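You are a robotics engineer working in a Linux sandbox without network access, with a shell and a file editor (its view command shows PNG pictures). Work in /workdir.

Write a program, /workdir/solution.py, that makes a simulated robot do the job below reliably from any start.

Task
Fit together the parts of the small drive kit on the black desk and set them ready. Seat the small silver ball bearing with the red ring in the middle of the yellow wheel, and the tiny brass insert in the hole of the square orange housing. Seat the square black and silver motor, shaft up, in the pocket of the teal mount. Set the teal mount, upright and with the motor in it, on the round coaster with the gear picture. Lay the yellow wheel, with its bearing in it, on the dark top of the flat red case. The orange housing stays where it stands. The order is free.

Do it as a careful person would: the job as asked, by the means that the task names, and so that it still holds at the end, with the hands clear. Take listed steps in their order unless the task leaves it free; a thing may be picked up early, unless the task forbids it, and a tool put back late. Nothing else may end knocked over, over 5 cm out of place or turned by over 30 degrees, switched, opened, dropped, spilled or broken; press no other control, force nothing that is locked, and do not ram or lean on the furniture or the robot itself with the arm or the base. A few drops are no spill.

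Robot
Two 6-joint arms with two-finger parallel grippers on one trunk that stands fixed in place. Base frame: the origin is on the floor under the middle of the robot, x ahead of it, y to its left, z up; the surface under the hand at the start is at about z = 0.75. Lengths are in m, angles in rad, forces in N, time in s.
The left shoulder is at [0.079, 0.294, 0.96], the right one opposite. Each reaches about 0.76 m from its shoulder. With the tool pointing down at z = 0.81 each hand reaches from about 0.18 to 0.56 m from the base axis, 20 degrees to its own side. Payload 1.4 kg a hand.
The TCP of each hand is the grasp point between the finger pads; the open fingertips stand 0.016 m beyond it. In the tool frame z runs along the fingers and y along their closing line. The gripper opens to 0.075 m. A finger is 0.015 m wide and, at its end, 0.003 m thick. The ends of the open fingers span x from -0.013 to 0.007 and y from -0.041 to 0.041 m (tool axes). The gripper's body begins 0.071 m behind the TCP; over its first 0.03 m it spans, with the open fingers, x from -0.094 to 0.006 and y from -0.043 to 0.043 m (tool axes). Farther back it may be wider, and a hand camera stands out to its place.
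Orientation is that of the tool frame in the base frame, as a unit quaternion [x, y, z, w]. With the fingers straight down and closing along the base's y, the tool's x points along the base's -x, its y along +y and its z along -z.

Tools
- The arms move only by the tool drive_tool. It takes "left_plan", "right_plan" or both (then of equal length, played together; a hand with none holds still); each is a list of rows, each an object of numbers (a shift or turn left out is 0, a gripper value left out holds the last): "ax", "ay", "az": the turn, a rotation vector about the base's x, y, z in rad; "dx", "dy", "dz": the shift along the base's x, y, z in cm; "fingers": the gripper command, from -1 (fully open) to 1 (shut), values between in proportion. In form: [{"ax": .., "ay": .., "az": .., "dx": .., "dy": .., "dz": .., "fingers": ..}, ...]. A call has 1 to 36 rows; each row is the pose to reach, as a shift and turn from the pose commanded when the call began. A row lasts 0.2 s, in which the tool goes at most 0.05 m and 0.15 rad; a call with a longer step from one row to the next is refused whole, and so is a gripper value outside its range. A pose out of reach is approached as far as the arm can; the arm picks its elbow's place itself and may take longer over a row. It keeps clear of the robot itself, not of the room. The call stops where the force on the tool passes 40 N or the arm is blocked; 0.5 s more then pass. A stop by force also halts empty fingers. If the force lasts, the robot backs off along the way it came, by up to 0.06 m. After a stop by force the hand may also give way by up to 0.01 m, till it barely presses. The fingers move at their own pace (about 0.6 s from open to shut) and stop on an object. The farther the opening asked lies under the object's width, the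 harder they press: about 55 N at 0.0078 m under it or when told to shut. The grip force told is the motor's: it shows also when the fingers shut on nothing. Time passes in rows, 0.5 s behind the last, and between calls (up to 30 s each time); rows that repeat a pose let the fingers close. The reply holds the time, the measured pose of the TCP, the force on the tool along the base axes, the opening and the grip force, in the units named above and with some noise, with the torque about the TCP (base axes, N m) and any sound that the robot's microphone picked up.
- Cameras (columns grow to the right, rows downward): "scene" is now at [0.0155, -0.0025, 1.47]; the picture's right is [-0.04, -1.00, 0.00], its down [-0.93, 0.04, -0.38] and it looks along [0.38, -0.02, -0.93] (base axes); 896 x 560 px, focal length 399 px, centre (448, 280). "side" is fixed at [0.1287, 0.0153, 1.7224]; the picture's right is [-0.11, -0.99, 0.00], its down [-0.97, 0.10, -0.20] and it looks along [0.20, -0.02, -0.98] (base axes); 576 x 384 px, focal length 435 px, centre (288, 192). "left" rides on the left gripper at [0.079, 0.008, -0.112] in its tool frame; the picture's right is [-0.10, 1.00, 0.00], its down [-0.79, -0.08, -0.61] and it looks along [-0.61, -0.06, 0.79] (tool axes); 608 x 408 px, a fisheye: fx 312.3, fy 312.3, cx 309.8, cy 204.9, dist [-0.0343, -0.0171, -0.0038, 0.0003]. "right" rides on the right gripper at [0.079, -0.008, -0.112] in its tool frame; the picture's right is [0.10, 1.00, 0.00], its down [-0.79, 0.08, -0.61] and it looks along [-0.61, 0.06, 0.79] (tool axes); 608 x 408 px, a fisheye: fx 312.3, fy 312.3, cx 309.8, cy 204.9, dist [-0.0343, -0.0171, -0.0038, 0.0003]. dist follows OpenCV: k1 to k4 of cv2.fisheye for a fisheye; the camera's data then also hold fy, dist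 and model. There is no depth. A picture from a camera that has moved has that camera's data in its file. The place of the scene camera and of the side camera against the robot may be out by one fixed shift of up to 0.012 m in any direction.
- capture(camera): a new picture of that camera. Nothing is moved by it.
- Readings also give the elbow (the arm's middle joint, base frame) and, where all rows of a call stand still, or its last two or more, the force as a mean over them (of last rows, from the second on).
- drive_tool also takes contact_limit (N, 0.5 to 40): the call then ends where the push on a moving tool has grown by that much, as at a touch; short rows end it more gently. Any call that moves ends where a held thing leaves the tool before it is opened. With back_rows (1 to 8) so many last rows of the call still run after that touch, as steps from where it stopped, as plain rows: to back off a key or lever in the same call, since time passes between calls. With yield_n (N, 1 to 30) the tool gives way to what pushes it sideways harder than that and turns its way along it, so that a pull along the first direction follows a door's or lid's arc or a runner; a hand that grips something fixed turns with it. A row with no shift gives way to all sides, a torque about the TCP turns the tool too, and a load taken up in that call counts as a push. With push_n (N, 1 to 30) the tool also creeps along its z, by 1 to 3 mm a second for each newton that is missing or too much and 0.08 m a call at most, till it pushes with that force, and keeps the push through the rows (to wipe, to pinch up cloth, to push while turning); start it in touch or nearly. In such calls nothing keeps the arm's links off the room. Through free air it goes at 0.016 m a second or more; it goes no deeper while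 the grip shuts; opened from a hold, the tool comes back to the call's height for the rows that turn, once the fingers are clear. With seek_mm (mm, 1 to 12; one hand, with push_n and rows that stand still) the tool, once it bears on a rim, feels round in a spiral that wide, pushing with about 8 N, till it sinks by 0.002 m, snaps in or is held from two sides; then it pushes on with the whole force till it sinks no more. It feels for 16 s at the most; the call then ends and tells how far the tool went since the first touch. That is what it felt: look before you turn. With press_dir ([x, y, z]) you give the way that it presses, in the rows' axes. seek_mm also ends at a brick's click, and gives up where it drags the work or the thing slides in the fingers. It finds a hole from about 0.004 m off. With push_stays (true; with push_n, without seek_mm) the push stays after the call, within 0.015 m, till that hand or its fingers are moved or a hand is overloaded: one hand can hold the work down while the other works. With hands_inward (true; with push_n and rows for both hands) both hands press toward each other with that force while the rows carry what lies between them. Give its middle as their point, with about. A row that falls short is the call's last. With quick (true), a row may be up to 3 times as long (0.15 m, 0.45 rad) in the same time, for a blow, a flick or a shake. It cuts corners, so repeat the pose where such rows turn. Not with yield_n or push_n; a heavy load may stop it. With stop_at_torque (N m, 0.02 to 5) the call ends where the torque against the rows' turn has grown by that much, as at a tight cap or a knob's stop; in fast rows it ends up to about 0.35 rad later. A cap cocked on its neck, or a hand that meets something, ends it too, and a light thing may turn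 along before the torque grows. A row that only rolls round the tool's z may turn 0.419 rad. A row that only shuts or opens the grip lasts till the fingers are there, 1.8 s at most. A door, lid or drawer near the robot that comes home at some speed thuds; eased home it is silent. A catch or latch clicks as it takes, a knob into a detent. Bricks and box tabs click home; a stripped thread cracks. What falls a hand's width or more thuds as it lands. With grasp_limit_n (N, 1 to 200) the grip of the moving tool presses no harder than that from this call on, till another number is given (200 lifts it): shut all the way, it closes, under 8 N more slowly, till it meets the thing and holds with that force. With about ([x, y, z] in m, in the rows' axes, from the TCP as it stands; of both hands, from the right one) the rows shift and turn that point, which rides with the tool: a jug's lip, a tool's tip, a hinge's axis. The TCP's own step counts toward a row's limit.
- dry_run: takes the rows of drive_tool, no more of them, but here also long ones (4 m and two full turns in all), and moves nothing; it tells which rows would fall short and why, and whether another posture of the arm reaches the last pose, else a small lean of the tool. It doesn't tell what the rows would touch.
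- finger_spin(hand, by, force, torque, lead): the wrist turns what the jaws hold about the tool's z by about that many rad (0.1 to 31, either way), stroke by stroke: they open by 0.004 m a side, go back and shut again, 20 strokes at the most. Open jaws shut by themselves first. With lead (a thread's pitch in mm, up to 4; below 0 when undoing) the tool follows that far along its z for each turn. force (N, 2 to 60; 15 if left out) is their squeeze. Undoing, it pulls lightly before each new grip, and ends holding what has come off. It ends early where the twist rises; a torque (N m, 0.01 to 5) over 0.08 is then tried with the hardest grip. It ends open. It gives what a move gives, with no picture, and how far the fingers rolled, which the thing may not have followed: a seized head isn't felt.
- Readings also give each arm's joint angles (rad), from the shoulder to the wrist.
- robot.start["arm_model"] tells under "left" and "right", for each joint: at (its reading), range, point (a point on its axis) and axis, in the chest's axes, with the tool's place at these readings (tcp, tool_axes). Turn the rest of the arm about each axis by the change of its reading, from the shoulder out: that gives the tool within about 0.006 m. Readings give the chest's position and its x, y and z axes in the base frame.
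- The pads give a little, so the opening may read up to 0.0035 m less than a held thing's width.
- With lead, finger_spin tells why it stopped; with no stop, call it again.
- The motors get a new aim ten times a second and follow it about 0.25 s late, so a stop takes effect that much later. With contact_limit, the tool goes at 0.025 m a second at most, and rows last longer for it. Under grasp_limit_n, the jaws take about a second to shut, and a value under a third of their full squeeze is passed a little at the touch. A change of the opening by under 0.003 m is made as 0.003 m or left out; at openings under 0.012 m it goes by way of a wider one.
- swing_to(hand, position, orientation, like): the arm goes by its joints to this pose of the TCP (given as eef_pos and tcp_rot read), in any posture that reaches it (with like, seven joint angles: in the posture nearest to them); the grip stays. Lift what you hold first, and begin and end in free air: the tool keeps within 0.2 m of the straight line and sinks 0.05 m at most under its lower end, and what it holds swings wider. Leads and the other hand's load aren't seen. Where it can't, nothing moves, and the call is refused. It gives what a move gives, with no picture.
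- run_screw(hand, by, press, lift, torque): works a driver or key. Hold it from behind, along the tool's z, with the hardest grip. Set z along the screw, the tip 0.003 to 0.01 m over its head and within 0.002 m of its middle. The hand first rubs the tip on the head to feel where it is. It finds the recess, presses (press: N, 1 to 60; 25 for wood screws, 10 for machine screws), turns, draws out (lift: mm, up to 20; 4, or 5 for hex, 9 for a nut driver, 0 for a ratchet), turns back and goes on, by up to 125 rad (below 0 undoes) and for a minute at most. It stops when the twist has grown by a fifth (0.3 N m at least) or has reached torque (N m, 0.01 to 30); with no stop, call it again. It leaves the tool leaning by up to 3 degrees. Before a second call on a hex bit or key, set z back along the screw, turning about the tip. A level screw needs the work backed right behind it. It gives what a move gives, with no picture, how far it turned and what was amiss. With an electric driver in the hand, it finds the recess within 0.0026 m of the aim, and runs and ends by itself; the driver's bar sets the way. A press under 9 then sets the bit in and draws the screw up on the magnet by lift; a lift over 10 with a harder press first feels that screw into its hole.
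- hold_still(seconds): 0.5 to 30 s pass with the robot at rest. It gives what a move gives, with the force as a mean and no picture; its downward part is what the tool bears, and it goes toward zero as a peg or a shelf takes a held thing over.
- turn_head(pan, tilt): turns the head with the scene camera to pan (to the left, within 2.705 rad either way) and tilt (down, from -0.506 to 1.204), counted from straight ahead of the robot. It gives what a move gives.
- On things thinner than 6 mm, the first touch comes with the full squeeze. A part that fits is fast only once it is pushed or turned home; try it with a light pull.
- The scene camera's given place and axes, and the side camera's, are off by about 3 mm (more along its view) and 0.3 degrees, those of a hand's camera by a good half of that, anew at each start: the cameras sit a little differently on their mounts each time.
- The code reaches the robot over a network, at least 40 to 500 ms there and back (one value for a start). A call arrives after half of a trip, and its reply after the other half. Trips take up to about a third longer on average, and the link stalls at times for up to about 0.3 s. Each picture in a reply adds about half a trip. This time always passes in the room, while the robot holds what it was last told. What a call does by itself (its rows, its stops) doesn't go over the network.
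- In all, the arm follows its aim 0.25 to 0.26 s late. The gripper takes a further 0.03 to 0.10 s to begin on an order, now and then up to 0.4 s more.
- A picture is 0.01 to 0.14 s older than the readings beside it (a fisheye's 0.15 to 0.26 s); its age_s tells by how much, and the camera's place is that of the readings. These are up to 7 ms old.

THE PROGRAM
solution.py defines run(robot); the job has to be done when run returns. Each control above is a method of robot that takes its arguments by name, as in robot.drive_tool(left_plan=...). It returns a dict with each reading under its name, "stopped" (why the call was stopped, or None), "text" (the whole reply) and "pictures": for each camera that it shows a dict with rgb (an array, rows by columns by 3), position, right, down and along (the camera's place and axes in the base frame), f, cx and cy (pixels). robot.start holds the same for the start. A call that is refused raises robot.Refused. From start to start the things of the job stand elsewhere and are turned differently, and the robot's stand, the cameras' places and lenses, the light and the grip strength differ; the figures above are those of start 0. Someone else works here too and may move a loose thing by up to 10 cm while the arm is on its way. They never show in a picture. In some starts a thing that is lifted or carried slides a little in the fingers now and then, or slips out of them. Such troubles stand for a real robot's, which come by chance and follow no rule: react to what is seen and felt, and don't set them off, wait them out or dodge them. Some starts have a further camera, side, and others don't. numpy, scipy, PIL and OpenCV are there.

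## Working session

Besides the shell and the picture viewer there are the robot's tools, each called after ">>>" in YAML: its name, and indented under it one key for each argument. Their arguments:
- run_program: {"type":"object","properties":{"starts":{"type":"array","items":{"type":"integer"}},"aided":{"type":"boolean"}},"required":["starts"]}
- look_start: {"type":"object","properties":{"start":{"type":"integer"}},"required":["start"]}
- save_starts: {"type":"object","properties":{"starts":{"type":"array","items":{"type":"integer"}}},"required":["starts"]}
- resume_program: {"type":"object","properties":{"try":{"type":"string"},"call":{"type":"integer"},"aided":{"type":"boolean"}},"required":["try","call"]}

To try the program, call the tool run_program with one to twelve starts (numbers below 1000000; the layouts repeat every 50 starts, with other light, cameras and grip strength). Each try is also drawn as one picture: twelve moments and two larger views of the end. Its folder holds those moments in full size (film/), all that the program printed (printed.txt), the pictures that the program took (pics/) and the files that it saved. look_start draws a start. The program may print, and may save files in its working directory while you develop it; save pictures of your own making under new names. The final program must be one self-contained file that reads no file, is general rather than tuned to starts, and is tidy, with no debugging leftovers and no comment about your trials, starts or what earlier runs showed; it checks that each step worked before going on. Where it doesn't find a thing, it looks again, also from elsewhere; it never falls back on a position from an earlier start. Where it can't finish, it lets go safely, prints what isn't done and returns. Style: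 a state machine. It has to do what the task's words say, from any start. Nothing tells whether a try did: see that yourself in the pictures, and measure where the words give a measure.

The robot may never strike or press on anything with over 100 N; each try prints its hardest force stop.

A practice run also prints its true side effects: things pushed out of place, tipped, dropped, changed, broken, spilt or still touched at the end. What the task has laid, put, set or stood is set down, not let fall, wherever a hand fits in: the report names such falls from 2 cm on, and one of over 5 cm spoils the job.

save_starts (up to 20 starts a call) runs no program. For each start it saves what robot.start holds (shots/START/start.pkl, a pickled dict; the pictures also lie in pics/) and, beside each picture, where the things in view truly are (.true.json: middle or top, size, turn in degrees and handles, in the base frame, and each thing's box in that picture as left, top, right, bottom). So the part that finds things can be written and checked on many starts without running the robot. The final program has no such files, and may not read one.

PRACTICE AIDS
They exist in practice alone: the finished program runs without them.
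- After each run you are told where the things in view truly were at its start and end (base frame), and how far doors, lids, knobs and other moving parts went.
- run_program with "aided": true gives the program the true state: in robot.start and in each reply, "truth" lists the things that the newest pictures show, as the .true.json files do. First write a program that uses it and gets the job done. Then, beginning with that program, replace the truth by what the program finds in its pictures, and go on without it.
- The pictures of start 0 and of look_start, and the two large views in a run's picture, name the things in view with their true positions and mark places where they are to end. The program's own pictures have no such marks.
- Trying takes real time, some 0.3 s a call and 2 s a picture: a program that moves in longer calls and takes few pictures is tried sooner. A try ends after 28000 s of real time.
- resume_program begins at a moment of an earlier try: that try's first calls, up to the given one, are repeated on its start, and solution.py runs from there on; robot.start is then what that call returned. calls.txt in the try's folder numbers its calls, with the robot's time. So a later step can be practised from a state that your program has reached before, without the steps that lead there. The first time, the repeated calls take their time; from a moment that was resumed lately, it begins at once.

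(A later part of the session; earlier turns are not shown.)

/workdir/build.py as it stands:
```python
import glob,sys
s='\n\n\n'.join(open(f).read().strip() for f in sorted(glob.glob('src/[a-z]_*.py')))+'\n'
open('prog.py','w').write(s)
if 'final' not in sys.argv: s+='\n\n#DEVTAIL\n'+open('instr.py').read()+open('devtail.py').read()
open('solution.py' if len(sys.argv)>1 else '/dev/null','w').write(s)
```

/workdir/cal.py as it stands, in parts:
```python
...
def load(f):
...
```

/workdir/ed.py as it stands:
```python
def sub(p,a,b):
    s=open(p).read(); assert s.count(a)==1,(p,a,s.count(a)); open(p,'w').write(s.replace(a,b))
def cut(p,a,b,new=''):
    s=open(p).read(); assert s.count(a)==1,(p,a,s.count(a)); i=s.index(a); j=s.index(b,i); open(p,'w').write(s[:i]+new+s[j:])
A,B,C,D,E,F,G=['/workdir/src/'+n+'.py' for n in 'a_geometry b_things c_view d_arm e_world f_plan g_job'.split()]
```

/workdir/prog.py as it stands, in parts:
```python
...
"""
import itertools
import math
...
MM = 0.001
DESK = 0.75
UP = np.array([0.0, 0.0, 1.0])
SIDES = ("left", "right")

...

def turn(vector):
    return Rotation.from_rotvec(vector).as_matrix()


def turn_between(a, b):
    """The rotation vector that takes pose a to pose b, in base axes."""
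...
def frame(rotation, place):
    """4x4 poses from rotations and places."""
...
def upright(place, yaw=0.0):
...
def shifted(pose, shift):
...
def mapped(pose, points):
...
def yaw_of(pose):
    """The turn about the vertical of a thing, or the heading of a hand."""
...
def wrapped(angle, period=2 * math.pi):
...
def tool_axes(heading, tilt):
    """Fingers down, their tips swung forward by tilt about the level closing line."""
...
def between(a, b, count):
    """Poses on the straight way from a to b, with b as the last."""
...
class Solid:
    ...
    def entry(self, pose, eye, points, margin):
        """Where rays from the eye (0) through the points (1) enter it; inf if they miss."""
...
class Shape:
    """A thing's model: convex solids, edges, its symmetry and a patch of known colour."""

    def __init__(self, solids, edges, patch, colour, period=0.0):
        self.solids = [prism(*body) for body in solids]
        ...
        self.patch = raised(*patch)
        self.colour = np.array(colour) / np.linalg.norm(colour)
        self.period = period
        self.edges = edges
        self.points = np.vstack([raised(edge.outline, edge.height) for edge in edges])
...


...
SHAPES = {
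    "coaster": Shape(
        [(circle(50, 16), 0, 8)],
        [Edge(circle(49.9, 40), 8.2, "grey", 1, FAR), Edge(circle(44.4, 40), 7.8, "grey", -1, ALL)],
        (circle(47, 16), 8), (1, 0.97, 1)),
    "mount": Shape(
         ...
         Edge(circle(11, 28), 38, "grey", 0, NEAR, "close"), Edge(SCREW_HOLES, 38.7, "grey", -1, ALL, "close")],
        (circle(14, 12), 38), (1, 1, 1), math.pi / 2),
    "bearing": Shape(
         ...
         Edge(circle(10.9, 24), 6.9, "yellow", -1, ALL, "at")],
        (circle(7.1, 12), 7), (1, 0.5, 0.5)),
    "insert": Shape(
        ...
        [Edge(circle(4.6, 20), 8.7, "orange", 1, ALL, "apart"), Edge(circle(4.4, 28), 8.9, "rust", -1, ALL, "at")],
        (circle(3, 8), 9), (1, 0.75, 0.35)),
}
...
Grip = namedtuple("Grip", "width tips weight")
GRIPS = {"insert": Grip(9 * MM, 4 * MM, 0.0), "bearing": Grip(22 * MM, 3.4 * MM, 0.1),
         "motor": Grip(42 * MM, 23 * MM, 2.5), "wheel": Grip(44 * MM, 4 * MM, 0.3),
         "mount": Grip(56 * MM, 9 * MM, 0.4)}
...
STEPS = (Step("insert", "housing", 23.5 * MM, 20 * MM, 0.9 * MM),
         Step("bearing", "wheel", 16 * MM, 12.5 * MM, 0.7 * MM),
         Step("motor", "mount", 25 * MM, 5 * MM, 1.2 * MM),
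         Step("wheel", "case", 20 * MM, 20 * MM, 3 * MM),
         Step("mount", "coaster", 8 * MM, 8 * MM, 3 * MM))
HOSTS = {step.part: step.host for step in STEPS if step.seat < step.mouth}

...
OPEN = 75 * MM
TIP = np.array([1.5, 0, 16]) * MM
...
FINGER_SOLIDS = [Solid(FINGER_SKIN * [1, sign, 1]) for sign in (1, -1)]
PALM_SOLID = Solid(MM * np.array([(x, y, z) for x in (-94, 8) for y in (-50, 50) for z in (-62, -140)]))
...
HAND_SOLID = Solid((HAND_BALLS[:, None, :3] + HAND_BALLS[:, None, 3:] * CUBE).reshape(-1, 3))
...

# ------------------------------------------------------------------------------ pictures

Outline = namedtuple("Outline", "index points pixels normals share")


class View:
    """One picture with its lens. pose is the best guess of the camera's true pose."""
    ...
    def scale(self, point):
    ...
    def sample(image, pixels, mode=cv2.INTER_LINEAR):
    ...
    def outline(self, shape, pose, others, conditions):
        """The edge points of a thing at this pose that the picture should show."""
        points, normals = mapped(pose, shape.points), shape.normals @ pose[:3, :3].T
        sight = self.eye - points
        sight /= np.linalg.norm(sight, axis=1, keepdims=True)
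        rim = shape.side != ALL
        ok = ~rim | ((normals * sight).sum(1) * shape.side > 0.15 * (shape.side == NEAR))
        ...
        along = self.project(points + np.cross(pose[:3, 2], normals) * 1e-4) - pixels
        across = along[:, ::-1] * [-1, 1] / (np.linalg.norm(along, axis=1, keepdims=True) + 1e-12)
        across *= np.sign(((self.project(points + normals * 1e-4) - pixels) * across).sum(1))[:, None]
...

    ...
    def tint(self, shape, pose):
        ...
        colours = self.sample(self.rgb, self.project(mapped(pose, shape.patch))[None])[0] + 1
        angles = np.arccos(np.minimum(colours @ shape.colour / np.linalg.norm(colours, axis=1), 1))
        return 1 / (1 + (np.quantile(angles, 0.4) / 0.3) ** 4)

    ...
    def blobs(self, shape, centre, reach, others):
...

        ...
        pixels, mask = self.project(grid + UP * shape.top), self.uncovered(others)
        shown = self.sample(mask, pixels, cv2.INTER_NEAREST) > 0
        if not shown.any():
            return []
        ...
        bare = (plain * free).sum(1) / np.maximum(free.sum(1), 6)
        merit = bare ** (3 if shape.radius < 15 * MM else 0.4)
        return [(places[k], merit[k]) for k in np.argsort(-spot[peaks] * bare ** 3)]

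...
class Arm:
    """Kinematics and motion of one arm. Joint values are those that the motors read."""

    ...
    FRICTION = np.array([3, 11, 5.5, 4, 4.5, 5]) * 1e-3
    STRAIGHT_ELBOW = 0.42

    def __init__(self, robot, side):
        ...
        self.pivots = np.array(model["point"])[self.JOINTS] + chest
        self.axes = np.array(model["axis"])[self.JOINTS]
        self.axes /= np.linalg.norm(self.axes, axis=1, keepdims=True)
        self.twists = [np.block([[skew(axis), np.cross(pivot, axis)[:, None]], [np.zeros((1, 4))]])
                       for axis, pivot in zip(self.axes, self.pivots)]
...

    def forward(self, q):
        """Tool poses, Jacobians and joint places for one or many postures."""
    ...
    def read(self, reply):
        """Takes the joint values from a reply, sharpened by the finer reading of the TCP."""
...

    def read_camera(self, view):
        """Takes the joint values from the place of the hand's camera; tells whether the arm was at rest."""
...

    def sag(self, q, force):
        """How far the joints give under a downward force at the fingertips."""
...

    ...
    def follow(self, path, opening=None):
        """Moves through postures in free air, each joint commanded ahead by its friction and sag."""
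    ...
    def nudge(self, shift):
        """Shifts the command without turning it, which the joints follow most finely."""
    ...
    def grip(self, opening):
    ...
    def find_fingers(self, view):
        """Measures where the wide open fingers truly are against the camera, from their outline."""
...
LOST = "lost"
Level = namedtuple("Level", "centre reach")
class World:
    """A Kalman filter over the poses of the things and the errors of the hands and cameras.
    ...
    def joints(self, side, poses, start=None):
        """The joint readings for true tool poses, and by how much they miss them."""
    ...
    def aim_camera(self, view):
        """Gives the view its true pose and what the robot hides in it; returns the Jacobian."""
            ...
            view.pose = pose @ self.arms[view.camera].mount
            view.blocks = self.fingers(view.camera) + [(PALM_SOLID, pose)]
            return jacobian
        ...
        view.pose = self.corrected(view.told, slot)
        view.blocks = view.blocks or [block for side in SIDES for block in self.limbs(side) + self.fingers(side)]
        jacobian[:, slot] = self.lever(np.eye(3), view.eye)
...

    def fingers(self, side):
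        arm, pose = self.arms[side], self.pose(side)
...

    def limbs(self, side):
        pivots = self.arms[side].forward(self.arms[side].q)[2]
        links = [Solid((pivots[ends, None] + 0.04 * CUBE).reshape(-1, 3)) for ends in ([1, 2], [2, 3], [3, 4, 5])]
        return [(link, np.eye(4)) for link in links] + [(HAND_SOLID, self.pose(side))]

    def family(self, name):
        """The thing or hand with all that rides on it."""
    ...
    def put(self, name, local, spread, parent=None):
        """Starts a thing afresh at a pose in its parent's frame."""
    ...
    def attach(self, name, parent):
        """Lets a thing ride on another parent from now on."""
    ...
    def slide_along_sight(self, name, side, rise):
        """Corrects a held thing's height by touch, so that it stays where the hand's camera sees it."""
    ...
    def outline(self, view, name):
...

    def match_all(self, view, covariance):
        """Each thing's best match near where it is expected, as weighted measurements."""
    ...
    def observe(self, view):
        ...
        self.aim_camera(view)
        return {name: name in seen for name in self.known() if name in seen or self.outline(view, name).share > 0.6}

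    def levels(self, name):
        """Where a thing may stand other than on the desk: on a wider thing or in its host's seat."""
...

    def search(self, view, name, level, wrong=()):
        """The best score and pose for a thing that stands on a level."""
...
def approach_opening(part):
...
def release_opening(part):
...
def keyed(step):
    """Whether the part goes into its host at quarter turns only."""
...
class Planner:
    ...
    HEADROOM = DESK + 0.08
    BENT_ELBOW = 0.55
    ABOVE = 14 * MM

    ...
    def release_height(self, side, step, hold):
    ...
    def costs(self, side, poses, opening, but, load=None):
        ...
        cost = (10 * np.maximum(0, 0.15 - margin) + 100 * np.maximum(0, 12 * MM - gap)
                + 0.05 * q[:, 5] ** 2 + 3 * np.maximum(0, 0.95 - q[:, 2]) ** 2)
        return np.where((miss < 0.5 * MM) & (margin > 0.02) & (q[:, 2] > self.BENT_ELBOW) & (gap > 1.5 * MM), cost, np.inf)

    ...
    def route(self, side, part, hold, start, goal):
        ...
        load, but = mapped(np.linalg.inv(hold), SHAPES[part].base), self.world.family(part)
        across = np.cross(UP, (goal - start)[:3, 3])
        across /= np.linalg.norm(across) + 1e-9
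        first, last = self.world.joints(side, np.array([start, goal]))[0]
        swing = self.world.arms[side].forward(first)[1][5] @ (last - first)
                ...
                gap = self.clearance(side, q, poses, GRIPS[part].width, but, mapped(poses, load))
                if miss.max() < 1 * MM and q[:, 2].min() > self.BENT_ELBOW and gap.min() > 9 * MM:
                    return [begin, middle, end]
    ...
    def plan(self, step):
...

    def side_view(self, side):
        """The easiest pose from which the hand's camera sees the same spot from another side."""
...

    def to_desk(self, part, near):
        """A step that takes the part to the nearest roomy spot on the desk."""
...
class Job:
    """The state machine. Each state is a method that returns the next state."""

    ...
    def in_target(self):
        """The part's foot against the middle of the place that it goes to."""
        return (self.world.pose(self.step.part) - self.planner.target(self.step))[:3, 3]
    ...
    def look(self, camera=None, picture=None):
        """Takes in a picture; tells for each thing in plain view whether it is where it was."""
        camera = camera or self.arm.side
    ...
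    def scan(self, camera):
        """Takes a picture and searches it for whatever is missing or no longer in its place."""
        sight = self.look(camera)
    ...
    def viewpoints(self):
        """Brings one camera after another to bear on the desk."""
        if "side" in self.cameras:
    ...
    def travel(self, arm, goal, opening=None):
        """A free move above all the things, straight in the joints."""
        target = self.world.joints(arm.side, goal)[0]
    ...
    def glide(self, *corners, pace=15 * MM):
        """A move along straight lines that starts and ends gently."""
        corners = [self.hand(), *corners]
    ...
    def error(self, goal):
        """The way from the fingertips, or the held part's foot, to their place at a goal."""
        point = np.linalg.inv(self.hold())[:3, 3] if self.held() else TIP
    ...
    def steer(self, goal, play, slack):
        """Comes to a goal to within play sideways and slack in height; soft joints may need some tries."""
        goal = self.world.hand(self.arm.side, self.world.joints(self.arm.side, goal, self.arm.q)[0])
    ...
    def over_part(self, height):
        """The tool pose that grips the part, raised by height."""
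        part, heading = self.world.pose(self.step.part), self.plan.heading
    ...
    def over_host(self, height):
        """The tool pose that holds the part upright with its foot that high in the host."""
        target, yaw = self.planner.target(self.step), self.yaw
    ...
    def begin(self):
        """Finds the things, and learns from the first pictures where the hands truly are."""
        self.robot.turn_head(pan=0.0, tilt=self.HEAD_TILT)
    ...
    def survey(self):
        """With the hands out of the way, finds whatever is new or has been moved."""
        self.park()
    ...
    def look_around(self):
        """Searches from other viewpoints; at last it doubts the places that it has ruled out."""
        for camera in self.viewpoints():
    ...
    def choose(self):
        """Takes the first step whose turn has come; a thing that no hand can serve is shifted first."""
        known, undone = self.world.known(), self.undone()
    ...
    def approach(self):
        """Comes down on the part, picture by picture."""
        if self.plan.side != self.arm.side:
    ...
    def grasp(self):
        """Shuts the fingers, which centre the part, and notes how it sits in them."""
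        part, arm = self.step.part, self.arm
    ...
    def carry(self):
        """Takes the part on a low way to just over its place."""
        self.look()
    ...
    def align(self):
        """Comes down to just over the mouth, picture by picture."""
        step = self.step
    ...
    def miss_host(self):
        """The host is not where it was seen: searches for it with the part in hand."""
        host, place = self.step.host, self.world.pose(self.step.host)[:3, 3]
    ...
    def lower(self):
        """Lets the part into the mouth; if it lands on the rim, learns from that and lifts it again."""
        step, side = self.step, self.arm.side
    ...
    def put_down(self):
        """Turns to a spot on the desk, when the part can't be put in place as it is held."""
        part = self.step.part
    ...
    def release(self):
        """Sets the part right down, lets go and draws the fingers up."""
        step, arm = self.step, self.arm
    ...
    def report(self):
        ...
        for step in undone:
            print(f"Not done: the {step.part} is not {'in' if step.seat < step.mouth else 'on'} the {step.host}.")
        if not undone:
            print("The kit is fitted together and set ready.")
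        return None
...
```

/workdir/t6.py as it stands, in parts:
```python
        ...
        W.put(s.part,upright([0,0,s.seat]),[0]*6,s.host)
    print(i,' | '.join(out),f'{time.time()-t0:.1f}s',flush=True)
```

```bash
cd /workdir && export OMP_NUM_THREADS=1 OPENBLAS_NUM_THREADS=1 && cat > t15.py <<'EOF'
import sys; import prog as P; from snap import *
for d in sys.argv[1:]:
  prev=None; out=[]
  for s,get in load(d,P):
    n=s['part']
    if s['cam']=='scene': continue
    if n is None or s['parent'][n]!=s['cam']: prev=None; continue
    J,W,v=get(); a=W.relative(n,s['cam']); sc,sh,_=W.match(v,n,W.pose(n),14,[0])
    W.loosen(n,[.003,.0002,.003,.01,.1,.01]); seen=W.observe(v); b=W.relative(n,s['cam'])
    t=f'{s["k"]}:{sh[0]},{sh[1]}/{sc:.1f}({(b-a)[0,3]*1000:.1f} {(b-a)[2,3]*1000:.1f} {np.degrees(P.turn_between(a,b)[1]):.0f}{"" if seen.get(n) else "!"})'
    if prev!=n: out.append([f'{d[-1]} {n[:3]}'])
    out[-1].append(t); prev=n
  for o in out: print(' '.join(o[:7]))
EOF
(timeout 560 python t15.py runs/015_start{1,2,3} >/tmp/o1 2>&1 & timeout 560 python t15.py runs/015_start{4,5,7} > /tmp/o2 2>&1; wait); cat /tmp/o1 /tmp/o2 | sort -k2,2 -s | sed 's/0,0\///g; s/-0\.0/0/g'
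```

```text
1 bea 50:-2,-2/0.7(1.3 0.1 1) 52:-2,-2/0.6(1.3 0.0 1) 56:-2,-2/0.6(1.5 -0.4 -0) 58:-1,-2/0.8(1.1 0.4 1) 61:-1,-2/0.8(1.6 -0.6 -0)
2 bea 62:-2,0/0.6(0.6 -0.8 1) 64:-3,1/0.5(0.8 -1.1 1) 68:-2,1/0.6(1.0 -1.5 1) 70:-2,0/0.6(1.0 -1.5 1) 72:-2,0/0.6(0.8 -1.2 1) 74:-2,0/0.8(1.0 -1.3 2)
3 bea 71:3,-1/0.8(-1.8 3.3 -1) 73:3,-1/0.8(-1.9 3.5 -1) 77:3,-1/0.6(-2.0 3.5 -2) 79:3,-1/0.8(-2.3 4.1 -2) 83:3,-1/0.8(-2.4 4.0 -3) 85:3,0/0.6(-2.2 3.8 -2)
4 bea 92:-2,0/0.7(0.9 -0.9 1) 94:-2,0/0.7(1.2 -1.3 2) 98:-2,0/0.6(1.1 -1.4 1) 100:-2,0/0.7(1.0 -1.1 1) 102:-2,-1/0.8(0.9 -1.0 1) 107:-2,0/0.8(0.9 -1.2 0)
5 bea 109:-2,-2/0.8(1.9 -1.1 1) 111:-2,-2/0.7(2.0 -1.1 1) 115:-2,-2/0.6(2.4 -1.9 1) 117:-2,-2/0.6(2.2 -1.6 1) 119:-2,-2/0.8(2.1 -1.3 1) 123:-2,-2/0.8(2.1 -1.5 0)
5 bea 238:-2,-2/0.7(1.9 -1.0 1) 240:-2,-2/0.7(1.8 -1.0 1) 244:-2,-1/0.6(2.1 -1.4 1) 246:-2,-2/0.6(2.0 -1.3 1) 248:-2,-2/0.8(2.0 -0.9 2) 252:-2,-2/0.8(2.0 -1.3 1)
7 bea 59:1,-2/0.8(0.7 0.8 0) 61:1,-2/0.8(0.5 1.1 0) 65:1,-2/0.5(-0.5 1.9 -3) 67:1,-3/0.7(-0.1 2.3 -0) 69:1,-3/0.7(0.1 1.7 -1) 71:1,-3/0.7(0 1.8 -1)
1 ins 15:0.0,0.0/0.0(0 0.1 -0!) 17:0.0,0.0/0.0(0.0 0 -0!) 22:-2,-2/0.8(1.9 0.1 5) 24:-2,-2/0.8(2.0 0 5) 26:-2,-2/0.8(2.2 -0.3 5) 29:-2,-2/0.7(1.8 -0.8 1)
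2 ins 22:0.0,0.0/0.0(0 0.0 -0!) 24:0.0,0.0/0.0(0 0.0 -0!) 28:-14,0/0.3(0.0 0 0!) 30:-3,-2/0.8(-1.5 3.6 0) 32:-3,-1/0.8(-1.8 3.8 0) 34:-3,-2/0.8(-1.6 3.7 1)
3 ins 15:0.0,0.0/0.0(0 0.0 -0!) 17:0.0,0.0/0.0(0 0.0 -0!) 21:3,-2/0.8(-1.5 3.9 3) 23:4,-1/0.9(-1.9 4.2 2) 25:4,-1/0.9(-2.0 4.3 2) 29:4,-1/0.9(-1.9 4.3 3)
4 ins 15:0.0,0.0/0.0(0 0.0 -0!) 17:0.0,0.0/0.0(0.0 0 -0!) 21:-1,-1/0.7(0 0.0 -0!) 23:-2,0/0.8(0.0 0.0 0!) 24:-2,0/0.8(1.2 -1.2 2) 32:-2,-1/0.7(1.2 -0.7 4)
5 ins 15:0.0,0.0/0.0(0 0.0 -0!) 17:0.0,0.0/0.0(0 0.0 -0!) 21:0,9/0.3(0.0 0.0 0!) 23:-2,-2/0.8(1.5 -0.2 2) 32:0.0,0.0/0.0(0 0.0 -0!) 34:0.0,0.0/0.0(0 0.0 -0!)
5 ins 74:0.0,0.0/0.0(0 0.0 -0!) 76:0.0,0.0/0.0(0 0.0 -0!) 80:0,8/0.3(0 0.0 0!) 82:0,8/0.4(11.8 4.6 3) 86:-2,-2/0.8(1.6 -0.3 2)
7 ins 25:0.0,0.0/0.0(0 0.0 0!) 27:0.0,0.0/0.0(0 0.0 0!) 31:10,-8/0.4(0.0 0 -0!) 33:1,-2/0.8(0.1 2.6 4) 35:2,-2/0.8(-0.1 3.0 4) 38:2,-2/0.8(-0.3 2.3 1)
1 mot 81:0,-1/0.7(0.3 0.1 -1) 83:0,-1/0.7(0.3 -0.2 -1) 85:0,-1/0.7(0.2 0.2 -1) 87:0,-1/0.7(0.2 0.2 -1) 89:0,-1/0.7(0.2 0.0 -1)
1 mot 116:0,-1/0.8(0.7 -0.8 -1) 118:0,-2/0.8(0.6 0 -0) 124:0,-1/0.7(0.6 0.0 -0) 126:0,-1/0.7(0.6 0.0 -0) 128:0,-1/0.7(0.6 0.2 -0) 131:0,-1/0.7(0.6 0.1 -0)
2 mot 117:-3,-1/0.8(0.1 1.2 0) 119:-3,-1/0.8(0.0 0.1 -1)
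2 mot 142:-3,-1/0.7(-0.1 1.6 0) 144:-4,-1/0.7(0 1.3 0) 146:-4,-1/0.7(-0.1 1.3 0) 150:-4,-1/0.8(0 2.2 1) 152:-4,-1/0.8(0.1 2.0 1) 154:-4,-1/0.8(0.2 1.9 1)
2 mot 176:-4,-3/0.7(3.1 -1.5 2) 178:-4,-3/0.7(1.9 -0.9 -1) 182:-3,-5/0.7(2.4 -0.2 0) 184:-3,-4/0.7(2.1 0.0 -0) 186:-3,-4/0.7(2.4 -0.8 -0)
3 mot 125:1,3/0.8(-1.4 -0.4 -0) 127:1,3/0.8(-1.4 -0.5 -0) 131:1,3/0.8(-1.4 -0.4 -0) 133:1,3/0.8(-1.4 -0.3 -0) 135:1,3/0.8(-1.4 -0.4 -0) 137:1,3/0.8(-1.4 -0.4 -0)
4 mot 128:-1,-1/0.8(0.6 -0.3 -0) 130:-1,-1/0.8(0.7 -0.4 0) 134:-1,-1/0.8(0.6 -0.2 0) 136:-1,-1/0.8(0.6 -0.2 0) 138:0,-1/0.8(0.6 -0.1 0) 142:-1,-1/0.8(1.0 -0.5 0)
5 mot 280:-1,-2/0.8(1.5 -0.7 0) 282:0,-2/0.8(1.7 -0.9 0) 286:-1,-3/0.6(0.3 1.2 -2) 288:-1,-3/0.6(0.6 0.5 -2) 290:-1,-3/0.6(0.4 0.9 -2) 293:-2,-2/0.5(0.1 2.2 -3)
7 mot 95:2,0/0.8(-0.1 0.1 -0) 97:2,0/0.7(-0.1 0.0 -0) 101:1,0/0.8(0.0 -0.1 -0) 103:1,0/0.8(0 0 -0) 105:1,0/0.8(0 0.0 -0) 108:1,0/0.8(-0.2 0.1 -0)
1 mou 183:0,-2/0.9(0.6 -0.9 -1) 185:0,-3/0.9(1.5 0.1 1) 189:0,-3/0.9(1.8 0.3 1) 191:0,-2/0.9(1.4 -0.2 1) 193:1,-2/0.9(1.8 0.4 1)
2 mou 247:-3,0/0.8(-1.2 0.8 5!) 249:-4,-1/0.8(-0.7 4.4 -0) 253:-4,-1/0.8(1.6 4.1 7!) 255:-4,-1/0.8(-1.4 3.0 1!)
3 mou 219:2,2/0.9(-1.0 -0.4 0) 221:2,2/0.9(-1.0 -0.7 -0) 225:2,2/0.9(-0.9 -0.5 0) 227:2,2/0.9(-0.9 -0.6 0) 229:2,2/0.9(-1.0 -0.5 0)
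4 mou 197:-2,0/0.9(0.5 0.1 0) 199:-2,0/0.9(0.4 0.0 0) 203:-2,0/0.9(2.5 -2.2 2) 205:-2,0/0.9(-0.4 1.2 -1)
5 mou 350:-1,-1/0.8(-1.1 -0.3 -3) 352:-1,-1/0.8(1.0 -0.2 0)
5 mou 379:-1,-1/0.8(-0.6 0.5 -0) 381:-1,-1/0.8(-1.1 0.1 -1!)
5 mou 406:0,-1/0.8(0.8 0.0 -0) 408:0,-2/0.8(0.7 0.0 -0) 413:0,-1/0.9(0.7 0.3 -0) 415:0,-1/0.8(0.7 0.3 -0) 417:0,-1/0.8(0.1 -0.4 -1)
7 mou 166:-1,-3/0.8(0.9 0.2 -0) 168:0,-3/0.8(1.1 0.1 0) 172:0,-3/0.9(1.1 0.2 -0) 174:0,-3/0.9(1.1 0.0 -0)
1 whe 154:-2,-2/0.9(1.0 0.4 -0) 156:-2,-2/0.9(0.8 0.8 -1) 160:-2,-2/0.9(1.0 0.4 -1) 162:-2,-2/0.9(0.9 0.5 -1)
2 whe 211:-4,1/0.8(0.4 -0.8 1) 213:-3,1/0.9(0.2 -0.5 0) 217:-2,-1/0.9(-0.1 1.5 -1) 219:-3,-1/0.9(0.3 1.0 -0) 221:-3,0/0.9(1.3 -1.4 3)
3 whe 185:1,2/0.7(-5.2 7.4 0) 187:3,0/0.9(-0.7 1.4 -1) 192:3,-1/0.9(0.0 0.6 0) 194:3,-1/0.9(-0.1 0.9 0) 196:3,-1/0.9(0.1 1.6 1)
4 whe 165:-3,1/0.8(0.1 0.2 -0) 167:-3,0/0.9(0.8 -1.0 0) 171:-2,0/0.9(0.2 0.1 0) 173:-3,0/0.9(0.2 0.1 0) 175:-2,0/0.9(0.3 0.0 0)
5 whe 315:-3,-1/0.8(1.2 -0.3 0) 317:-3,-1/0.9(1.0 0.1 -0) 321:-3,-2/0.9(1.1 0.3 0) 323:-3,-2/0.9(1.1 0.3 0) 325:-3,-2/0.9(1.1 0.2 0) 327:-3,-2/0.9(1.0 0.4 0)
7 whe 131:2,1/0.8(-3.5 6.0 0) 133:2,-2/0.8(0.7 0.6 -0) 137:1,-2/0.9(1.3 0.1 1) 139:1,-3/0.9(1.4 -0.1 1) 141:0,-3/0.9(1.3 0.1 1)
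```

```bash
cd /workdir && export OMP_NUM_THREADS=1 OPENBLAS_NUM_THREADS=1 && cat > p8.py <<'EOF'
from ed import *
# arm
sub(D,"STRAIGHT_ELBOW = 0.42","STRAIGHT_ELBOW = 0.6")
cut(D,"    def read_camera(self, view):","    def sag(self",'''    def at_rest(self, view):
        """Whether the hand's camera took its picture where the last reading puts it."""
        pose = shifted(view.told, -self.camera_bias) @ np.linalg.inv(self.mount)
        return np.linalg.norm((pose - self.forward(self.q)[0])[:3, 3]) < 1.3 * MM

''')
sub(F,"    BENT_ELBOW = 0.55\n","")
sub(F,"(margin > 0.02) & (q[:, 2] > self.BENT_ELBOW) & ","(margin > 0.02) & ")
sub(F,"miss.max() < 1 * MM and q[:, 2].min() > self.BENT_ELBOW and ","miss.max() < 0.5 * MM and ")
sub(F,"3 * np.maximum(0, 0.95 - q[:, 2]) ** 2","2 * np.maximum(0, 1 - q[:, 2]) ** 2")
cut(F,"    def side_view(self, side):","    def to_desk(",'''    def viewpoint(self, side, place):
        """The cost and the pose from which the hand's camera best sees a place, and from a new side."""
        arm, hand = self.world.arms[side], self.world.pose(side)
        steps, eye = np.arange(-0.12, 0.13, 0.03), arm.mount[:3, 3]
        poses = np.array([frame(tool_axes(heading, tilt), (place[0] + x, place[1] + y, DESK + HOVER + TIP[2]))
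                          for heading in (-1.2, -0.6, 0, 0.6, 1.2) for tilt in (0, 0.35) for x in steps for y in steps])
        local = mapped(np.linalg.inv(poses), place[None])[:, 0]
        clear = unit(local - eye) @ arm.mount[:3, 2] > 0.85
        for solid, pose in self.world.fingers(side, np.eye(4), OPEN):
            clear &= np.isinf(solid.entry(pose, eye, local, 12 * MM))
        poses = poses[clear]
        sights = (poses @ arm.mount)[:, :3, 3] - place
        novelty = np.arccos(np.minimum(unit(sights) @ unit(mapped(hand, eye)[0] - place), 1))
        costs = (self.costs(side, poses, OPEN, ()) + 4 * np.linalg.norm(sights, axis=1) + 4 * np.maximum(0, 0.45 - novelty)
                 + 3 * np.maximum(0, 0.85 - unit(sights)[:, 2]) + 0.2 * np.linalg.norm(turn_between(hand, poses), axis=1))
        return costs.min(), poses[costs.argmin()]

''')
sub(A,"DESK = 0.75\n","DESK = 0.75\nHOVER = 92 * MM\n")
sub(A,"def turn(vector):",'''def unit(vectors):
    return vectors / (np.linalg.norm(vectors, axis=-1, keepdims=True) + 1e-12)


def turn(vector):''')
sub(F,'''        across = np.cross(UP, (goal - start)[:3, 3])
        across /= np.linalg.norm(across) + 1e-9
''','''        across = unit(np.cross(UP, (goal - start)[:3, 3]))
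''')
sub(C,'''        sight = self.eye - points
        sight /= np.linalg.norm(sight, axis=1, keepdims=True)
''','''        sight = unit(self.eye - points)
''')
sub(C,"across = along[:, ::-1] * [-1, 1] / (np.linalg.norm(along, axis=1, keepdims=True) + 1e-12)","across = unit(along[:, ::-1] * [-1, 1])")
sub(D,'''        self.axes = np.array(model["axis"])[self.JOINTS]
        self.axes /= np.linalg.norm(self.axes, axis=1, keepdims=True)
''','''        self.axes = unit(np.array(model["axis"])[self.JOINTS])
''')
sub(B,"np.array(colour) / np.linalg.norm(colour)","unit(np.array(colour))")
sub(C,"colours @ shape.colour / np.linalg.norm(colours, axis=1)","unit(colours) @ shape.colour")
# search
sub(C,"        shown = self.sample(mask, pixels, cv2.INTER_NEAREST) > 0\n","        shown = (self.sample(mask, pixels, cv2.INTER_NEAREST) > 0) & (unit(self.eye - grid)[..., 2] > STEEP)\n")
sub(C,'Outline = namedtuple("Outline", "index points pixels normals share")\n','Outline = namedtuple("Outline", "index points pixels normals share")\nSTEEP = math.sin(math.radians(33))\n')
sub(C,"bare ** (3 if shape.radius < 15 * MM else 0.4)","bare ** shape.plainness")
sub(B,'''    """A thing's model: convex solids, edges, its symmetry and a patch of known colour."""

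    def __init__(self, solids, edges, patch, colour, period=0.0):''','''    """A thing's model: convex solids, edges, a patch of known colour and its symmetry.

    The plainer a thing is, the more a search insists on bare surface round it.
    """

    def __init__(self, solids, edges, patch, colour, period=0.0, plainness=0.4):''')
sub(B,"        self.period = period\n","        self.period, self.plainness = period, plainness\n")
sub(B,"(1, 1, 1), math.pi / 2)","(1, 1, 1), math.pi / 2, plainness=1.2)")
sub(B,"(1, 0.5, 0.5))","(1, 0.5, 0.5), plainness=3)")
sub(B,"(1, 0.75, 0.35))","(1, 0.75, 0.35), plainness=3)")
sub(B,"Grip(22 * MM, 3.4 * MM, 0.1)","Grip(22 * MM, 3.8 * MM, 0.1)")
# world
cut(E,"    def fingers(self, side):","    def limbs(",'''    def fingers(self, side, pose, opening):
        """The solids of the fingers and the palm of a hand at this pose."""
        shifts = self.arms[side].finger_shift + np.outer((0.5, -0.5, 0), (0, opening, 0))
        return [(solid, shifted(pose, pose[:3, :3] @ shift)) for solid, shift in zip(FINGER_SOLIDS + [PALM_SOLID], shifts)]

''')
sub(E,"self.fingers(view.camera) + [(PALM_SOLID, pose)]","self.fingers(view.camera, pose, self.arms[view.camera].opening)")
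sub(E,"self.limbs(side) + self.fingers(side)]","self.limbs(side)]")
sub(E,"        return [(link, np.eye(4)) for link in links] + [(HAND_SOLID, self.pose(side))]","        hand = self.pose(side)\n        return [(link, np.eye(4)) for link in links] + [(HAND_SOLID, hand)] + self.fingers(side, hand, self.arms[side].opening)")
sub(E,'''        return {name: name in seen for name in self.known() if name in seen or self.outline(view, name).share > 0.6}
''','''        return {name: name in seen for name in self.known() if name in seen or (
            self.outline(view, name).share > 0.6 and unit(view.eye - self.pose(name)[:3, 3])[2] > STEEP)}
''')
sub(E,'''    def match_all(self''','''    def allow_sliding(self, view, name):
        """Loosens a held thing in the fingers, the more the farther its picture has shifted."""
        self.aim_camera(view)
        pose = self.pose(name)
        score, shift, _ = self.match(view, name, pose, 14, [0.0])
        way = 0.1 * MM + 2 * (score > 0.55) * max(0, np.abs(shift).max() - 1) / view.scale(pose[:3, 3])
        self.loosen(name, (way, 0, way, 0, min(0.08, SHAPES[name].radius * (0.5 + way / MM)), 0))

    def match_all(self''')
cut(E,"    def levels(self, name):","    def search(",'''    def levels(self, name, near):
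        """Where else than on the desk a thing may stand: at its goal, or on a wider thing near a place."""
        levels = []
        for other in set(self.family(None)[1:]) - set(self.family(name)):
            shape, place, step = SHAPES[other], self.pose(other)[:3, 3], GOALS.get((name, other))
            close = near is not None and np.hypot(*(place - near)[:2]) < shape.radius + 25 * MM
            if (step and step.seat == step.mouth) or (close and shape.radius > SHAPES[name].radius):
                levels.append(Level(place + shape.top * UP, 0.9 * shape.radius))
            if step and step.seat < step.mouth and close:
                levels.append(Level(place + step.seat * UP, 0))
        return levels

''')
sub(B,"HOSTS = {","GOALS = {step[:2]: step for step in STEPS}\nHOSTS = {")
EOF
python p8.py && cat > src/g_job.py <<'EOF'
# ------------------------------------------------------------------------------- the job

class Job:
    """The state machine. Each state is a method that returns the next state."""

    PARK = {"left": (0.25, 0.42, 0.98), "right": (0.25, -0.42, 0.98)}
    WORK = Level(np.array([0.41, 0.0, DESK]), 0.33)
    MIDDLE = np.array([0.38, 0.0, DESK])
    HEAD_TILT = 1.05
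    TRIES, LOWERINGS, STOPS = 10, 12, 15

    def __init__(self, robot):
        self.robot = robot
        self.arms = {side: Arm(robot, side) for side in SIDES}
        self.world = World(self.arms)
        self.planner = Planner(self.world)
        self.checked, self.parked, self.shifted = set(), set(), set()
        self.wrong = {name: [] for name in SHAPES}
        self.tries = dict.fromkeys(GRIPS, 0)
        self.step = self.plan = self.arm = self.view = self.yaw = None
        self.lowerings, self.stops = 0, []
        self.bias = np.zeros(3)

    def run(self):
        state = self.begin
        while state:
            try:
                state = state()
            except (Stopped, self.robot.Refused) as stop:
                self.stops.append(str(stop))
                state = self.recover if len(self.stops) < 2 * self.STOPS else self.report

    # Knowing.

    def undone(self):
        return [step for step in STEPS if step.part not in self.checked or self.world.parent[step.part] != step.host]

    def missing(self):
        return [name for name in SHAPES if self.world.parent[name] == LOST]

    def held(self):
        return self.step is not None and self.world.parent[self.step.part] in SIDES

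    def gripping(self):
        return -4.5 * MM < self.arm.opening - GRIPS[self.step.part].width < 2 * MM

    def hand(self):
        return self.world.pose(self.arm.side)

    def hold(self):
        return self.world.relative(self.arm.side, self.step.part)

    def in_target(self):
        """The part's foot against the middle of the place that it goes to."""
        return (self.world.pose(self.step.part) - self.planner.target(self.step))[:3, 3]

    def in_place(self):
        offset = self.in_target()
        return abs(offset[2] - self.step.seat) < 1 * MM + self.step.play and np.hypot(*offset[:2]) < 1 * MM + 3 * self.step.play

    # Seeing.

    def capture(self, camera):
        """A picture that was taken at rest."""
        for _ in range(3):
            view = View(camera, self.robot.capture(camera=camera)["pictures"][camera])
            if camera not in SIDES or self.arms[camera].at_rest(view):
                break
            self.arms[camera].read(self.robot.hold_still(seconds=0.5))
        return view

    def look(self, camera=None, view=None):
        """Takes in a picture; tells for each thing in plain view whether it is where it was."""
        camera, world = camera or self.arm.side, self.world
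        self.view = view or self.capture(camera)
        if camera in SIDES and self.held():
            world.allow_sliding(self.view, self.step.part)
        elif camera in SIDES:
            self.arms[camera].find_fingers(self.view)
        for name in world.known():
            if world.parent[name] not in SIDES:
                world.loosen(name, (0.1 * MM, 0.1 * MM, 0, 0, 0, 0.002))
        return world.observe(self.view)

    def shows(self, sight, name):
        """Whether a thing, or what rides on it, was seen in its place."""
        return any(sight.get(member) for member in self.world.family(name))

    def find(self, name, near=None):
        """Searches the last picture for a thing, all over the desk or near a place."""
        desk = self.WORK if near is None else Level(np.r_[near[:2], DESK], 0.13)
        finds = [self.world.search(self.view, name, level, self.wrong[name]) for level in [desk] + self.world.levels(name, near)]
        scores = [score - 0.05 * (k > 0) for k, (score, _) in enumerate(finds)]
        if max(scores) > (0.52 if self.view.camera in SIDES else 0.45):
            self.checked -= set(self.world.family(name))
            self.world.put(name, finds[np.argmax(scores)][1], (4 * MM, 4 * MM, 0, 0, 0, 0.08))
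            return True
        return False

    def scan(self, camera):
        """Takes a picture and searches it for whatever is missing or no longer in its place."""
        sight, world = self.look(camera), self.world
        found = False
        for name in SHAPES:
            if world.parent[name] == LOST:
                found |= not self.held() and self.find(name)
            elif sight.get(name) is False and world.parent[name] not in (*SIDES, HOSTS.get(name, LOST)):
                if self.find(name, world.pose(name)[:3, 3]):
                    found = True
                elif len(self.parked) == len(SIDES) and not self.shows(sight, name):
                    world.parent[name] = LOST
                    found |= self.find(name)
        if found:
            world.observe(self.view)

    def viewpoints(self):
        """Brings one camera after another to bear on the desk."""
        if "side" in self.robot.start["pictures"]:
            yield "side"
        for pan, tilt in ((0.4, 1.1), (-0.4, 1.1), (0.0, self.HEAD_TILT)):
            self.robot.turn_head(pan=pan, tilt=tilt)
            yield "scene"
        for side, sign in zip(SIDES, (1, -1)):
            for x, y, tilt in ((0.3, 0.2, 0), (0.43, 0.2, 0.2), (0.43, 0.04, 0.2), (0.3, 0.04, 0)):
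                self.travel(self.arms[side], frame(tool_axes(0, tilt), (x, sign * y, DESK + 0.13)), OPEN)
                yield side
            self.park()

    # Moving.

    def travel(self, arm, goal, opening=None):
        """A free move above all the things, straight in the joints."""
        target = self.world.joints(arm.side, goal)[0]
        count = 3 + math.ceil(np.abs(target - arm.q).max() / 0.09)
        share = (1 - np.cos(np.arange(1, count + 1) / count * math.pi)) / 2
        self.arm = arm
        self.parked.discard(arm.side)
        arm.follow(arm.q + share[:, None] * (target - arm.q), opening)

    def glide(self, *corners, pace=15 * MM):
        """A move along straight lines that starts and ends gently."""
        corners = [self.hand(), *corners]
        lengths = [np.linalg.norm((b - a)[:3, 3]) + 0.15 * np.linalg.norm(turn_between(a, b)) for a, b in zip(corners, corners[1:])]
        poses = np.vstack([between(a, b, 1 + int(length / (0.5 * MM))) for a, b, length in zip(corners, corners[1:], lengths)])
        count = 2 + math.ceil(sum(lengths) / pace)
        share = (1 - np.cos(np.arange(1, count + 1) / count * math.pi)) / 2
        self.arm.follow(self.world.joints(self.arm.side, poses[np.rint(share * (len(poses) - 1)).astype(int)], self.arm.q)[0])

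    def error(self, goal):
        """The way from the fingertips, or the held part's foot, to their place at a goal."""
        point = np.linalg.inv(self.hold())[:3, 3] if self.held() else TIP
        return mapped(goal, point)[0] - mapped(self.hand(), point)[0]

    def steer(self, goal, play, slack):
        """Comes to a goal to within play sideways and slack in height; soft joints may need some tries."""
        goal = self.world.hand(self.arm.side, self.world.joints(self.arm.side, goal, self.arm.q)[0])
        bias = np.zeros(3)
        for _ in range(6):
            error = self.error(goal)
            beside = np.hypot(*error[:2]) > play or np.linalg.norm(turn_between(self.hand(), goal)) > 0.04
            if not beside and abs(error[2]) < slack:
                return
            if not beside and -6 * MM < error[2] < 0:
                self.arm.nudge(error[2] * UP)
            else:
                self.glide(shifted(goal, bias))
                bias += 0.4 * np.clip(self.error(goal), -4 * MM, 4 * MM)

    def touch_down(self, floor, depth):
        """Lowers the held part till it bears lightly on a floor of that height, or sinks depth below it."""
        stalled = 0.0
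        for _ in range(16):
            height = self.in_target()[2] - floor
            if height < -depth or stalled > (4 * MM if height < 2 * MM else 14 * MM):
                return
            sink = np.clip(height + depth, 2.5 * MM, 6 * MM)
            self.arm.nudge(-sink * UP)
            gone = height + floor - self.in_target()[2]
            stalled = stalled + sink - gone if gone < 0.4 * sink else 0.0

    def rise(self):
        """Goes straight up until the fingertips are above all the things."""
        hand = self.hand()
        lack = DESK + HOVER - mapped(hand, TIP)[0, 2]
        if lack > 4 * MM:
            self.glide(shifted(hand, lack * UP))

    def park(self):
        for side in SIDES:
            if side not in self.parked:
                self.arm = self.arms[side]
                self.rise()
                self.travel(self.arm, frame(tool_axes(0, 0), self.PARK[side]), OPEN)
                self.parked.add(side)

    def visit(self, place):
        """Takes a hand's camera to a new view of a place."""
        self.rise()
        views = {side: self.planner.viewpoint(side, place) for side in SIDES}
        side = min(SIDES, key=lambda side: views[side][0] + 0.5 * (side in self.parked))
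        if views[side][0] < math.inf:
            if side != self.arm.side:
                self.park()
            self.travel(self.arms[side], views[side][1], OPEN)

    def over_part(self, height):
        """The tool pose that grips the part, raised by height."""
        part, heading = self.world.pose(self.step.part), self.plan.heading
        if SHAPES[self.step.part].period:
            heading += wrapped(yaw_of(part) - heading, math.pi / 2)
        return self.planner.grasp(self.arm.side, part[:3, 3] + height * UP, heading, self.plan.tilt, GRIPS[self.step.part].tips)

    def over_host(self, height):
        """The tool pose that holds the part upright with its foot that high in the host."""
        target, yaw = self.planner.target(self.step), self.yaw
        if keyed(self.step):
            yaw += wrapped(yaw_of(target) - yaw, math.pi / 2)
        return upright(target[:3, 3] + height * UP + self.bias, yaw) @ self.hold()

    # States.

    def begin(self):
        """Finds the things, and learns from the first pictures where the hands truly are."""
        self.robot.turn_head(pan=0.0, tilt=self.HEAD_TILT)
        self.park()
        self.scan("scene")
        for side, arm in self.arms.items():
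            posture, arm.q = arm.q, arm.rest
            self.look(side, View(side, self.robot.start["pictures"][side]))
            arm.q = posture
        return self.look_around if self.missing() else self.choose

    def survey(self):
        """With the hands out of the way, finds whatever is new or has been moved."""
        self.park()
        self.scan("scene")
        return self.look_around if self.missing() else self.choose

    def look_around(self):
        """Searches from other viewpoints; at last it doubts the places that it has ruled out."""
        for camera in self.viewpoints():
            self.scan(camera)
            if not self.missing():
                break
        self.park()
        self.robot.turn_head(pan=0.0, tilt=self.HEAD_TILT)
        doubted = [name for name in self.missing() if self.wrong[name]]
        for name in doubted:
            self.wrong[name].clear()
        return self.survey if doubted else self.choose

    def choose(self):
        """Takes the first step whose turn has come; a thing that no hand can serve is shifted first."""
        known, undone = self.world.known(), self.undone()
        if not known or len(self.stops) > self.STOPS:
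            return self.report
        if self.planner.back == math.inf:
            self.planner.back = max(self.world.pose(name)[0, 3] for name in known) + 0.045
        due = [step for step in undone if step.part in known and step.host in known and self.tries[step.part] < self.TRIES
               and all(other.host != step.part for other in undone)]
        detours = (self.planner.to_desk(name, self.MIDDLE) for step in due for name in step[:2]
                   if name in GRIPS and name not in self.shifted)
        for self.step in itertools.chain(due, detours):
            placed = self.step.host and self.in_place()
            self.plan = None if placed else self.planner.plan(self.step)
            if placed or self.plan:
                self.tries[self.step.part] += 1
                if self.step.host is None:
                    self.shifted.add(self.step.part)
                return self.check if placed else self.approach
        return self.report

    def approach(self):
        """Comes down on the part, picture by picture."""
        if self.plan.side != self.arm.side:
            self.park()
        self.arm, part = self.arms[self.plan.side], self.step.part
        self.travel(self.arm, self.over_part(HOVER - GRIPS[part].tips), OPEN)
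        if not self.shows(self.look(), part):
            return self.seek
        self.arm.grip(approach_opening(part))
        top = SHAPES[part].top - GRIPS[part].tips
        for height, play in ((top + 30 * MM, 4 * MM), (top + 7 * MM, 2 * MM)):
            self.steer(self.over_part(height), play, 3 * MM)
            if not self.shows(self.look(), part):
                return self.seek
        for _ in range(3):
            self.steer(self.over_part(0), 1.5 * MM, 0.9 * MM)
            self.look()
            if np.linalg.norm(self.error(self.over_part(0)) * [1, 1, 1.5]) < 2.4 * MM:
                break
        return self.grasp

    def seek(self):
        """The part is not where it should be: lets go, and searches round there from two sides."""
        part, world = self.step.part, self.world
        place = world.pose(part)[:3, 3]
        world.parent[part], self.arm.load = LOST, 0.0
        self.arm.grip(max(self.arm.opening, approach_opening(part)))
        self.rise()
        self.arm.grip(OPEN)
        for again in (False, True):
            if again:
                self.visit(np.r_[place[:2], DESK])
            self.look()
            if self.find(part, place) and self.shows(world.observe(self.view), part):
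                return self.survey
            world.parent[part] = LOST
        self.wrong[part].append(place)
        return self.survey

    def grasp(self):
        """Shuts the fingers, which centre the part, and notes how it sits in them."""
        part, arm = self.step.part, self.arm
        arm.grip(0)
        if not self.gripping():
            return self.seek
        self.world.attach(part, arm.side)
        self.world.local[part][1, 3] = arm.finger_shift[1]
        self.world.loosen(part, (0.5 * MM, 1 * MM, 0.2 * MM, 0.02, 0.01, 0.03))
        self.checked -= set(self.world.family(part))
        self.lowerings, self.bias = 0, np.zeros(3)
        self.look()
        arm.load = sum(GRIPS[name].weight for name in self.world.family(part))
        self.glide(shifted(self.hand(), 14 * MM * UP), pace=6 * MM)
        return self.carry

    def carry(self):
        """Takes the part on a low way to just over its place."""
        self.look()
        self.scan("scene")
        way = self.planner.way(self.arm.side, self.step, self.hold(), self.hand())
        if not way:
            return self.put_down
        self.yaw = way.yaw
        self.steer(way.corners[0], 6 * MM, 4 * MM)
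        self.glide(*way.corners[1:])
        return self.align

    def align(self):
        """Comes down to just over the mouth, picture by picture."""
        step = self.step
        for gap in (5, 4, 4, 4):
            if not self.look().get(step.host, step.host is None):
                return self.seek_host
            offset = self.in_target()
            aside = np.hypot(*offset[:2])
            if aside < 1 * MM + step.play and offset[2] < step.mouth + 7 * MM:
                break
            self.glide(self.over_host(step.mouth + gap * MM + min(aside, 8 * MM) / 2))
        return self.lower

    def seek_host(self):
        """The host is not where it was seen: searches for it with the part in hand."""
        host, place = self.step.host, self.world.pose(self.step.host)[:3, 3]
        self.lowerings += 1
        if not (self.find(host, place) and self.world.observe(self.view).get(host)):
            self.scan("scene")
        if self.lowerings < self.LOWERINGS and np.linalg.norm(self.world.pose(host)[:3, 3] - place) > 1 * MM:
            return self.carry
        return self.put_down

    def lower(self):
        """Lets the part into the mouth; if it lands on the rim, learns from that and lifts it again."""
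        step = self.step
        self.glide(self.over_host(step.mouth + 1.5 * MM), self.over_host(max(step.seat, step.mouth - 1.5 * MM)), pace=3 * MM)
        if step.seat == step.mouth:
            return self.release
        self.touch_down(step.mouth, 2.5 * MM)
        self.world.loosen(step.host, (0.5 * MM, 0.5 * MM, 0, 0, 0, 0.01))
        self.look()
        offset = self.in_target()
        if step.mouth - offset[2] > (1.2 * MM if np.hypot(*offset[:2]) < 0.8 * step.play else 1.8 * MM):
            return self.release
        self.bias -= 0.3 * np.clip(offset, -2 * MM, 2 * MM) * (1 - UP)
        self.world.slide_along_sight(step.part, self.arm.side, step.mouth - offset[2])
        self.lowerings += 1
        self.glide(shifted(self.hand(), 10 * MM * UP))
        return self.align if self.lowerings < self.LOWERINGS else self.put_down

    def put_down(self):
        """Turns to a spot on the desk, when the part can't be put in place as it is held."""
        part = self.step.part
        if self.step.host is None:
            self.step = self.step._replace(spot=(*self.world.pose(part)[:2, 3], DESK))
            self.yaw = yaw_of(self.world.pose(part))
            return self.align
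        self.step = self.planner.to_desk(part, self.world.pose(part)[:3, 3])
        return self.carry

    def release(self):
        """Sets the part right down, lets go and draws the fingers up."""
        step, arm = self.step, self.arm
        self.touch_down(self.planner.release_height(arm.side, step, self.hold()), 4 * MM)
        arm.grip(release_opening(step.part))
        arm.load = 0.0
        self.world.attach(step.part, step.host)
        self.glide(shifted(self.hand(), 20 * MM * UP), pace=8 * MM)
        return self.check

    def check(self):
        """Sees from two sides whether the part is home, and whether its rider still is."""
        step, world = self.step, self.world
        local = world.relative(step.part, step.host)
        world.put(step.part, upright((*local[:2, 3], step.spot[2] + step.seat), yaw_of(local)),
                  (1.5 * MM, 1.5 * MM, 3 * MM, 0.04, 0.04, 0.05), step.host)
        if step.host in GRIPS and world.parent[step.host] is None:
            world.loosen(step.host, (1.5 * MM, 1.5 * MM, 0, 0, 0, 0.04))
        riders = world.family(step.part)[1:]
        for rider in riders:
            world.loosen(rider, (0.7 * MM, 0.7 * MM, 0, 0, 0, 0.02))
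        seen = 0
        for turn_ in range(3):
            if turn_ or self.arm.side in self.parked:
                self.visit(world.pose(step.part)[:3, 3] + SHAPES[step.part].top * UP)
            sight = self.look()
            self.checked.update(rider for rider in riders if sight.get(rider))
            seen += self.shows(sight, step.part)
            if seen == 2:
                break
        if not seen:
            return self.seek
        if self.in_place():
            self.checked.add(step.part)
        return self.survey

    def recover(self):
        """After a move that ended early: sees if the part is still held, and draws back."""
        if self.held() and ("left the tool" in self.stops[-1] or not self.gripping()):
            return self.seek
        self.glide(shifted(self.hand(), 20 * MM * UP))
        if not self.held():
            return self.survey
        return self.put_down if len(self.stops) > self.STOPS else self.carry

    def report(self):
        """Lets go, if it still holds something, and tells how the job stands."""
        if self.held():
            with contextlib.suppress(Stopped, self.robot.Refused):
                self.arm.grip(release_opening(self.step.part))
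        undone = self.undone()
        for step in undone:
            print(f"Not done: the {step.part} is not {'in' if step.seat < step.mouth else 'on'} the {step.host}.")
        if not undone:
            print("The kit is fitted together and set ready.")
        return None


def run(robot):
    Job(robot).run()
EOF
sed -i 's/^import itertools/import contextlib\nimport itertools/' src/a_geometry.py; sed -i 's/turn_ in range/attempt in range/; s/if turn_ or/if attempt or/' src/g_job.py; python build.py dev && python -m pyflakes prog.py 2>&1 | head; cat > t16.py <<'EOF'
from prog import *; from tr import *; from t_search import TN,R; import time,sys
for i in (0,4,15,19,20,26):
    r=R(); r.start=start(i); J=Job(r); T=truth(i); W=J.world
    for n in SHAPES:
        if TN[n] in T: W.put(n,upright([*T[TN[n]]['centre'][:2],.75],np.radians(T[TN[n]]['yaw'])),[0]*6)
    J.planner.back=max(W.pose(n)[0,3] for n in W.local)+.045; out=[]; t0=time.time()
    for n in ('housing','wheel','mount','case','coaster'):
        p=W.pose(n)[:3,3]+.03*UP; c,P,s=min(((*J.planner.viewpoint(s,p),s) for s in SIDES),key=lambda x:x[0]); e=(P@J.arms[s].mount)[:3,3]-p
        out.append(f'{n[:3]} {s[0]} c{c:.1f} el{np.degrees(np.arcsin(unit(e)[2])):.0f} d{np.linalg.norm(e)*100:.0f} h{np.degrees(yaw_of(P)):.0f}')
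    print(i,' | '.join(out),f'{time.time()-t0:.1f}')
EOF
timeout 300 python t16.py; timeout 250 python t6.py 0 40 | grep -c NONE
```

```text
python3.13: No module named pyflakes
0 hou l c0.9 el61 d18 h34 | whe l c0.8 el61 d18 h-0 | mou r c0.8 el66 d21 h-0 | cas l c1.3 el61 d22 h69 | coa r c1.2 el71 d20 h-69 1.0
4 hou l c1.0 el54 d19 h-0 | whe l c0.8 el61 d18 h-0 | mou l c0.8 el62 d18 h-0 | cas l c1.7 el50 d25 h69 | coa r c1.7 el44 d23 h69 1.0
15 hou l c0.8 el61 d18 h-0 | whe l c0.9 el61 d18 h34 | mou r c0.8 el60 d18 h-0 | cas l c2.1 el36 d27 h-0 | coa r c1.7 el44 d23 h69 0.9
19 hou r c0.8 el62 d18 h-0 | whe l c0.8 el62 d18 h-0 | mou r c0.9 el59 d22 h-0 | cas l c1.9 el40 d24 h34 | coa r c1.4 el55 d23 h-69 1.1
20 hou l c0.8 el61 d18 h-0 | whe l c0.8 el69 d20 h-0 | mou l c0.8 el62 d18 h-0 | cas l c1.1 el57 d19 h-69 | coa l c1.6 el50 d25 h69 1.0
26 hou l c0.8 el62 d18 h-0 | whe l c0.8 el62 d18 h-0 | mou l c0.8 el62 d18 h-0 | cas l c1.5 el45 d22 h34 | coa r c1.8 el50 d25 h-69 1.0
0
```

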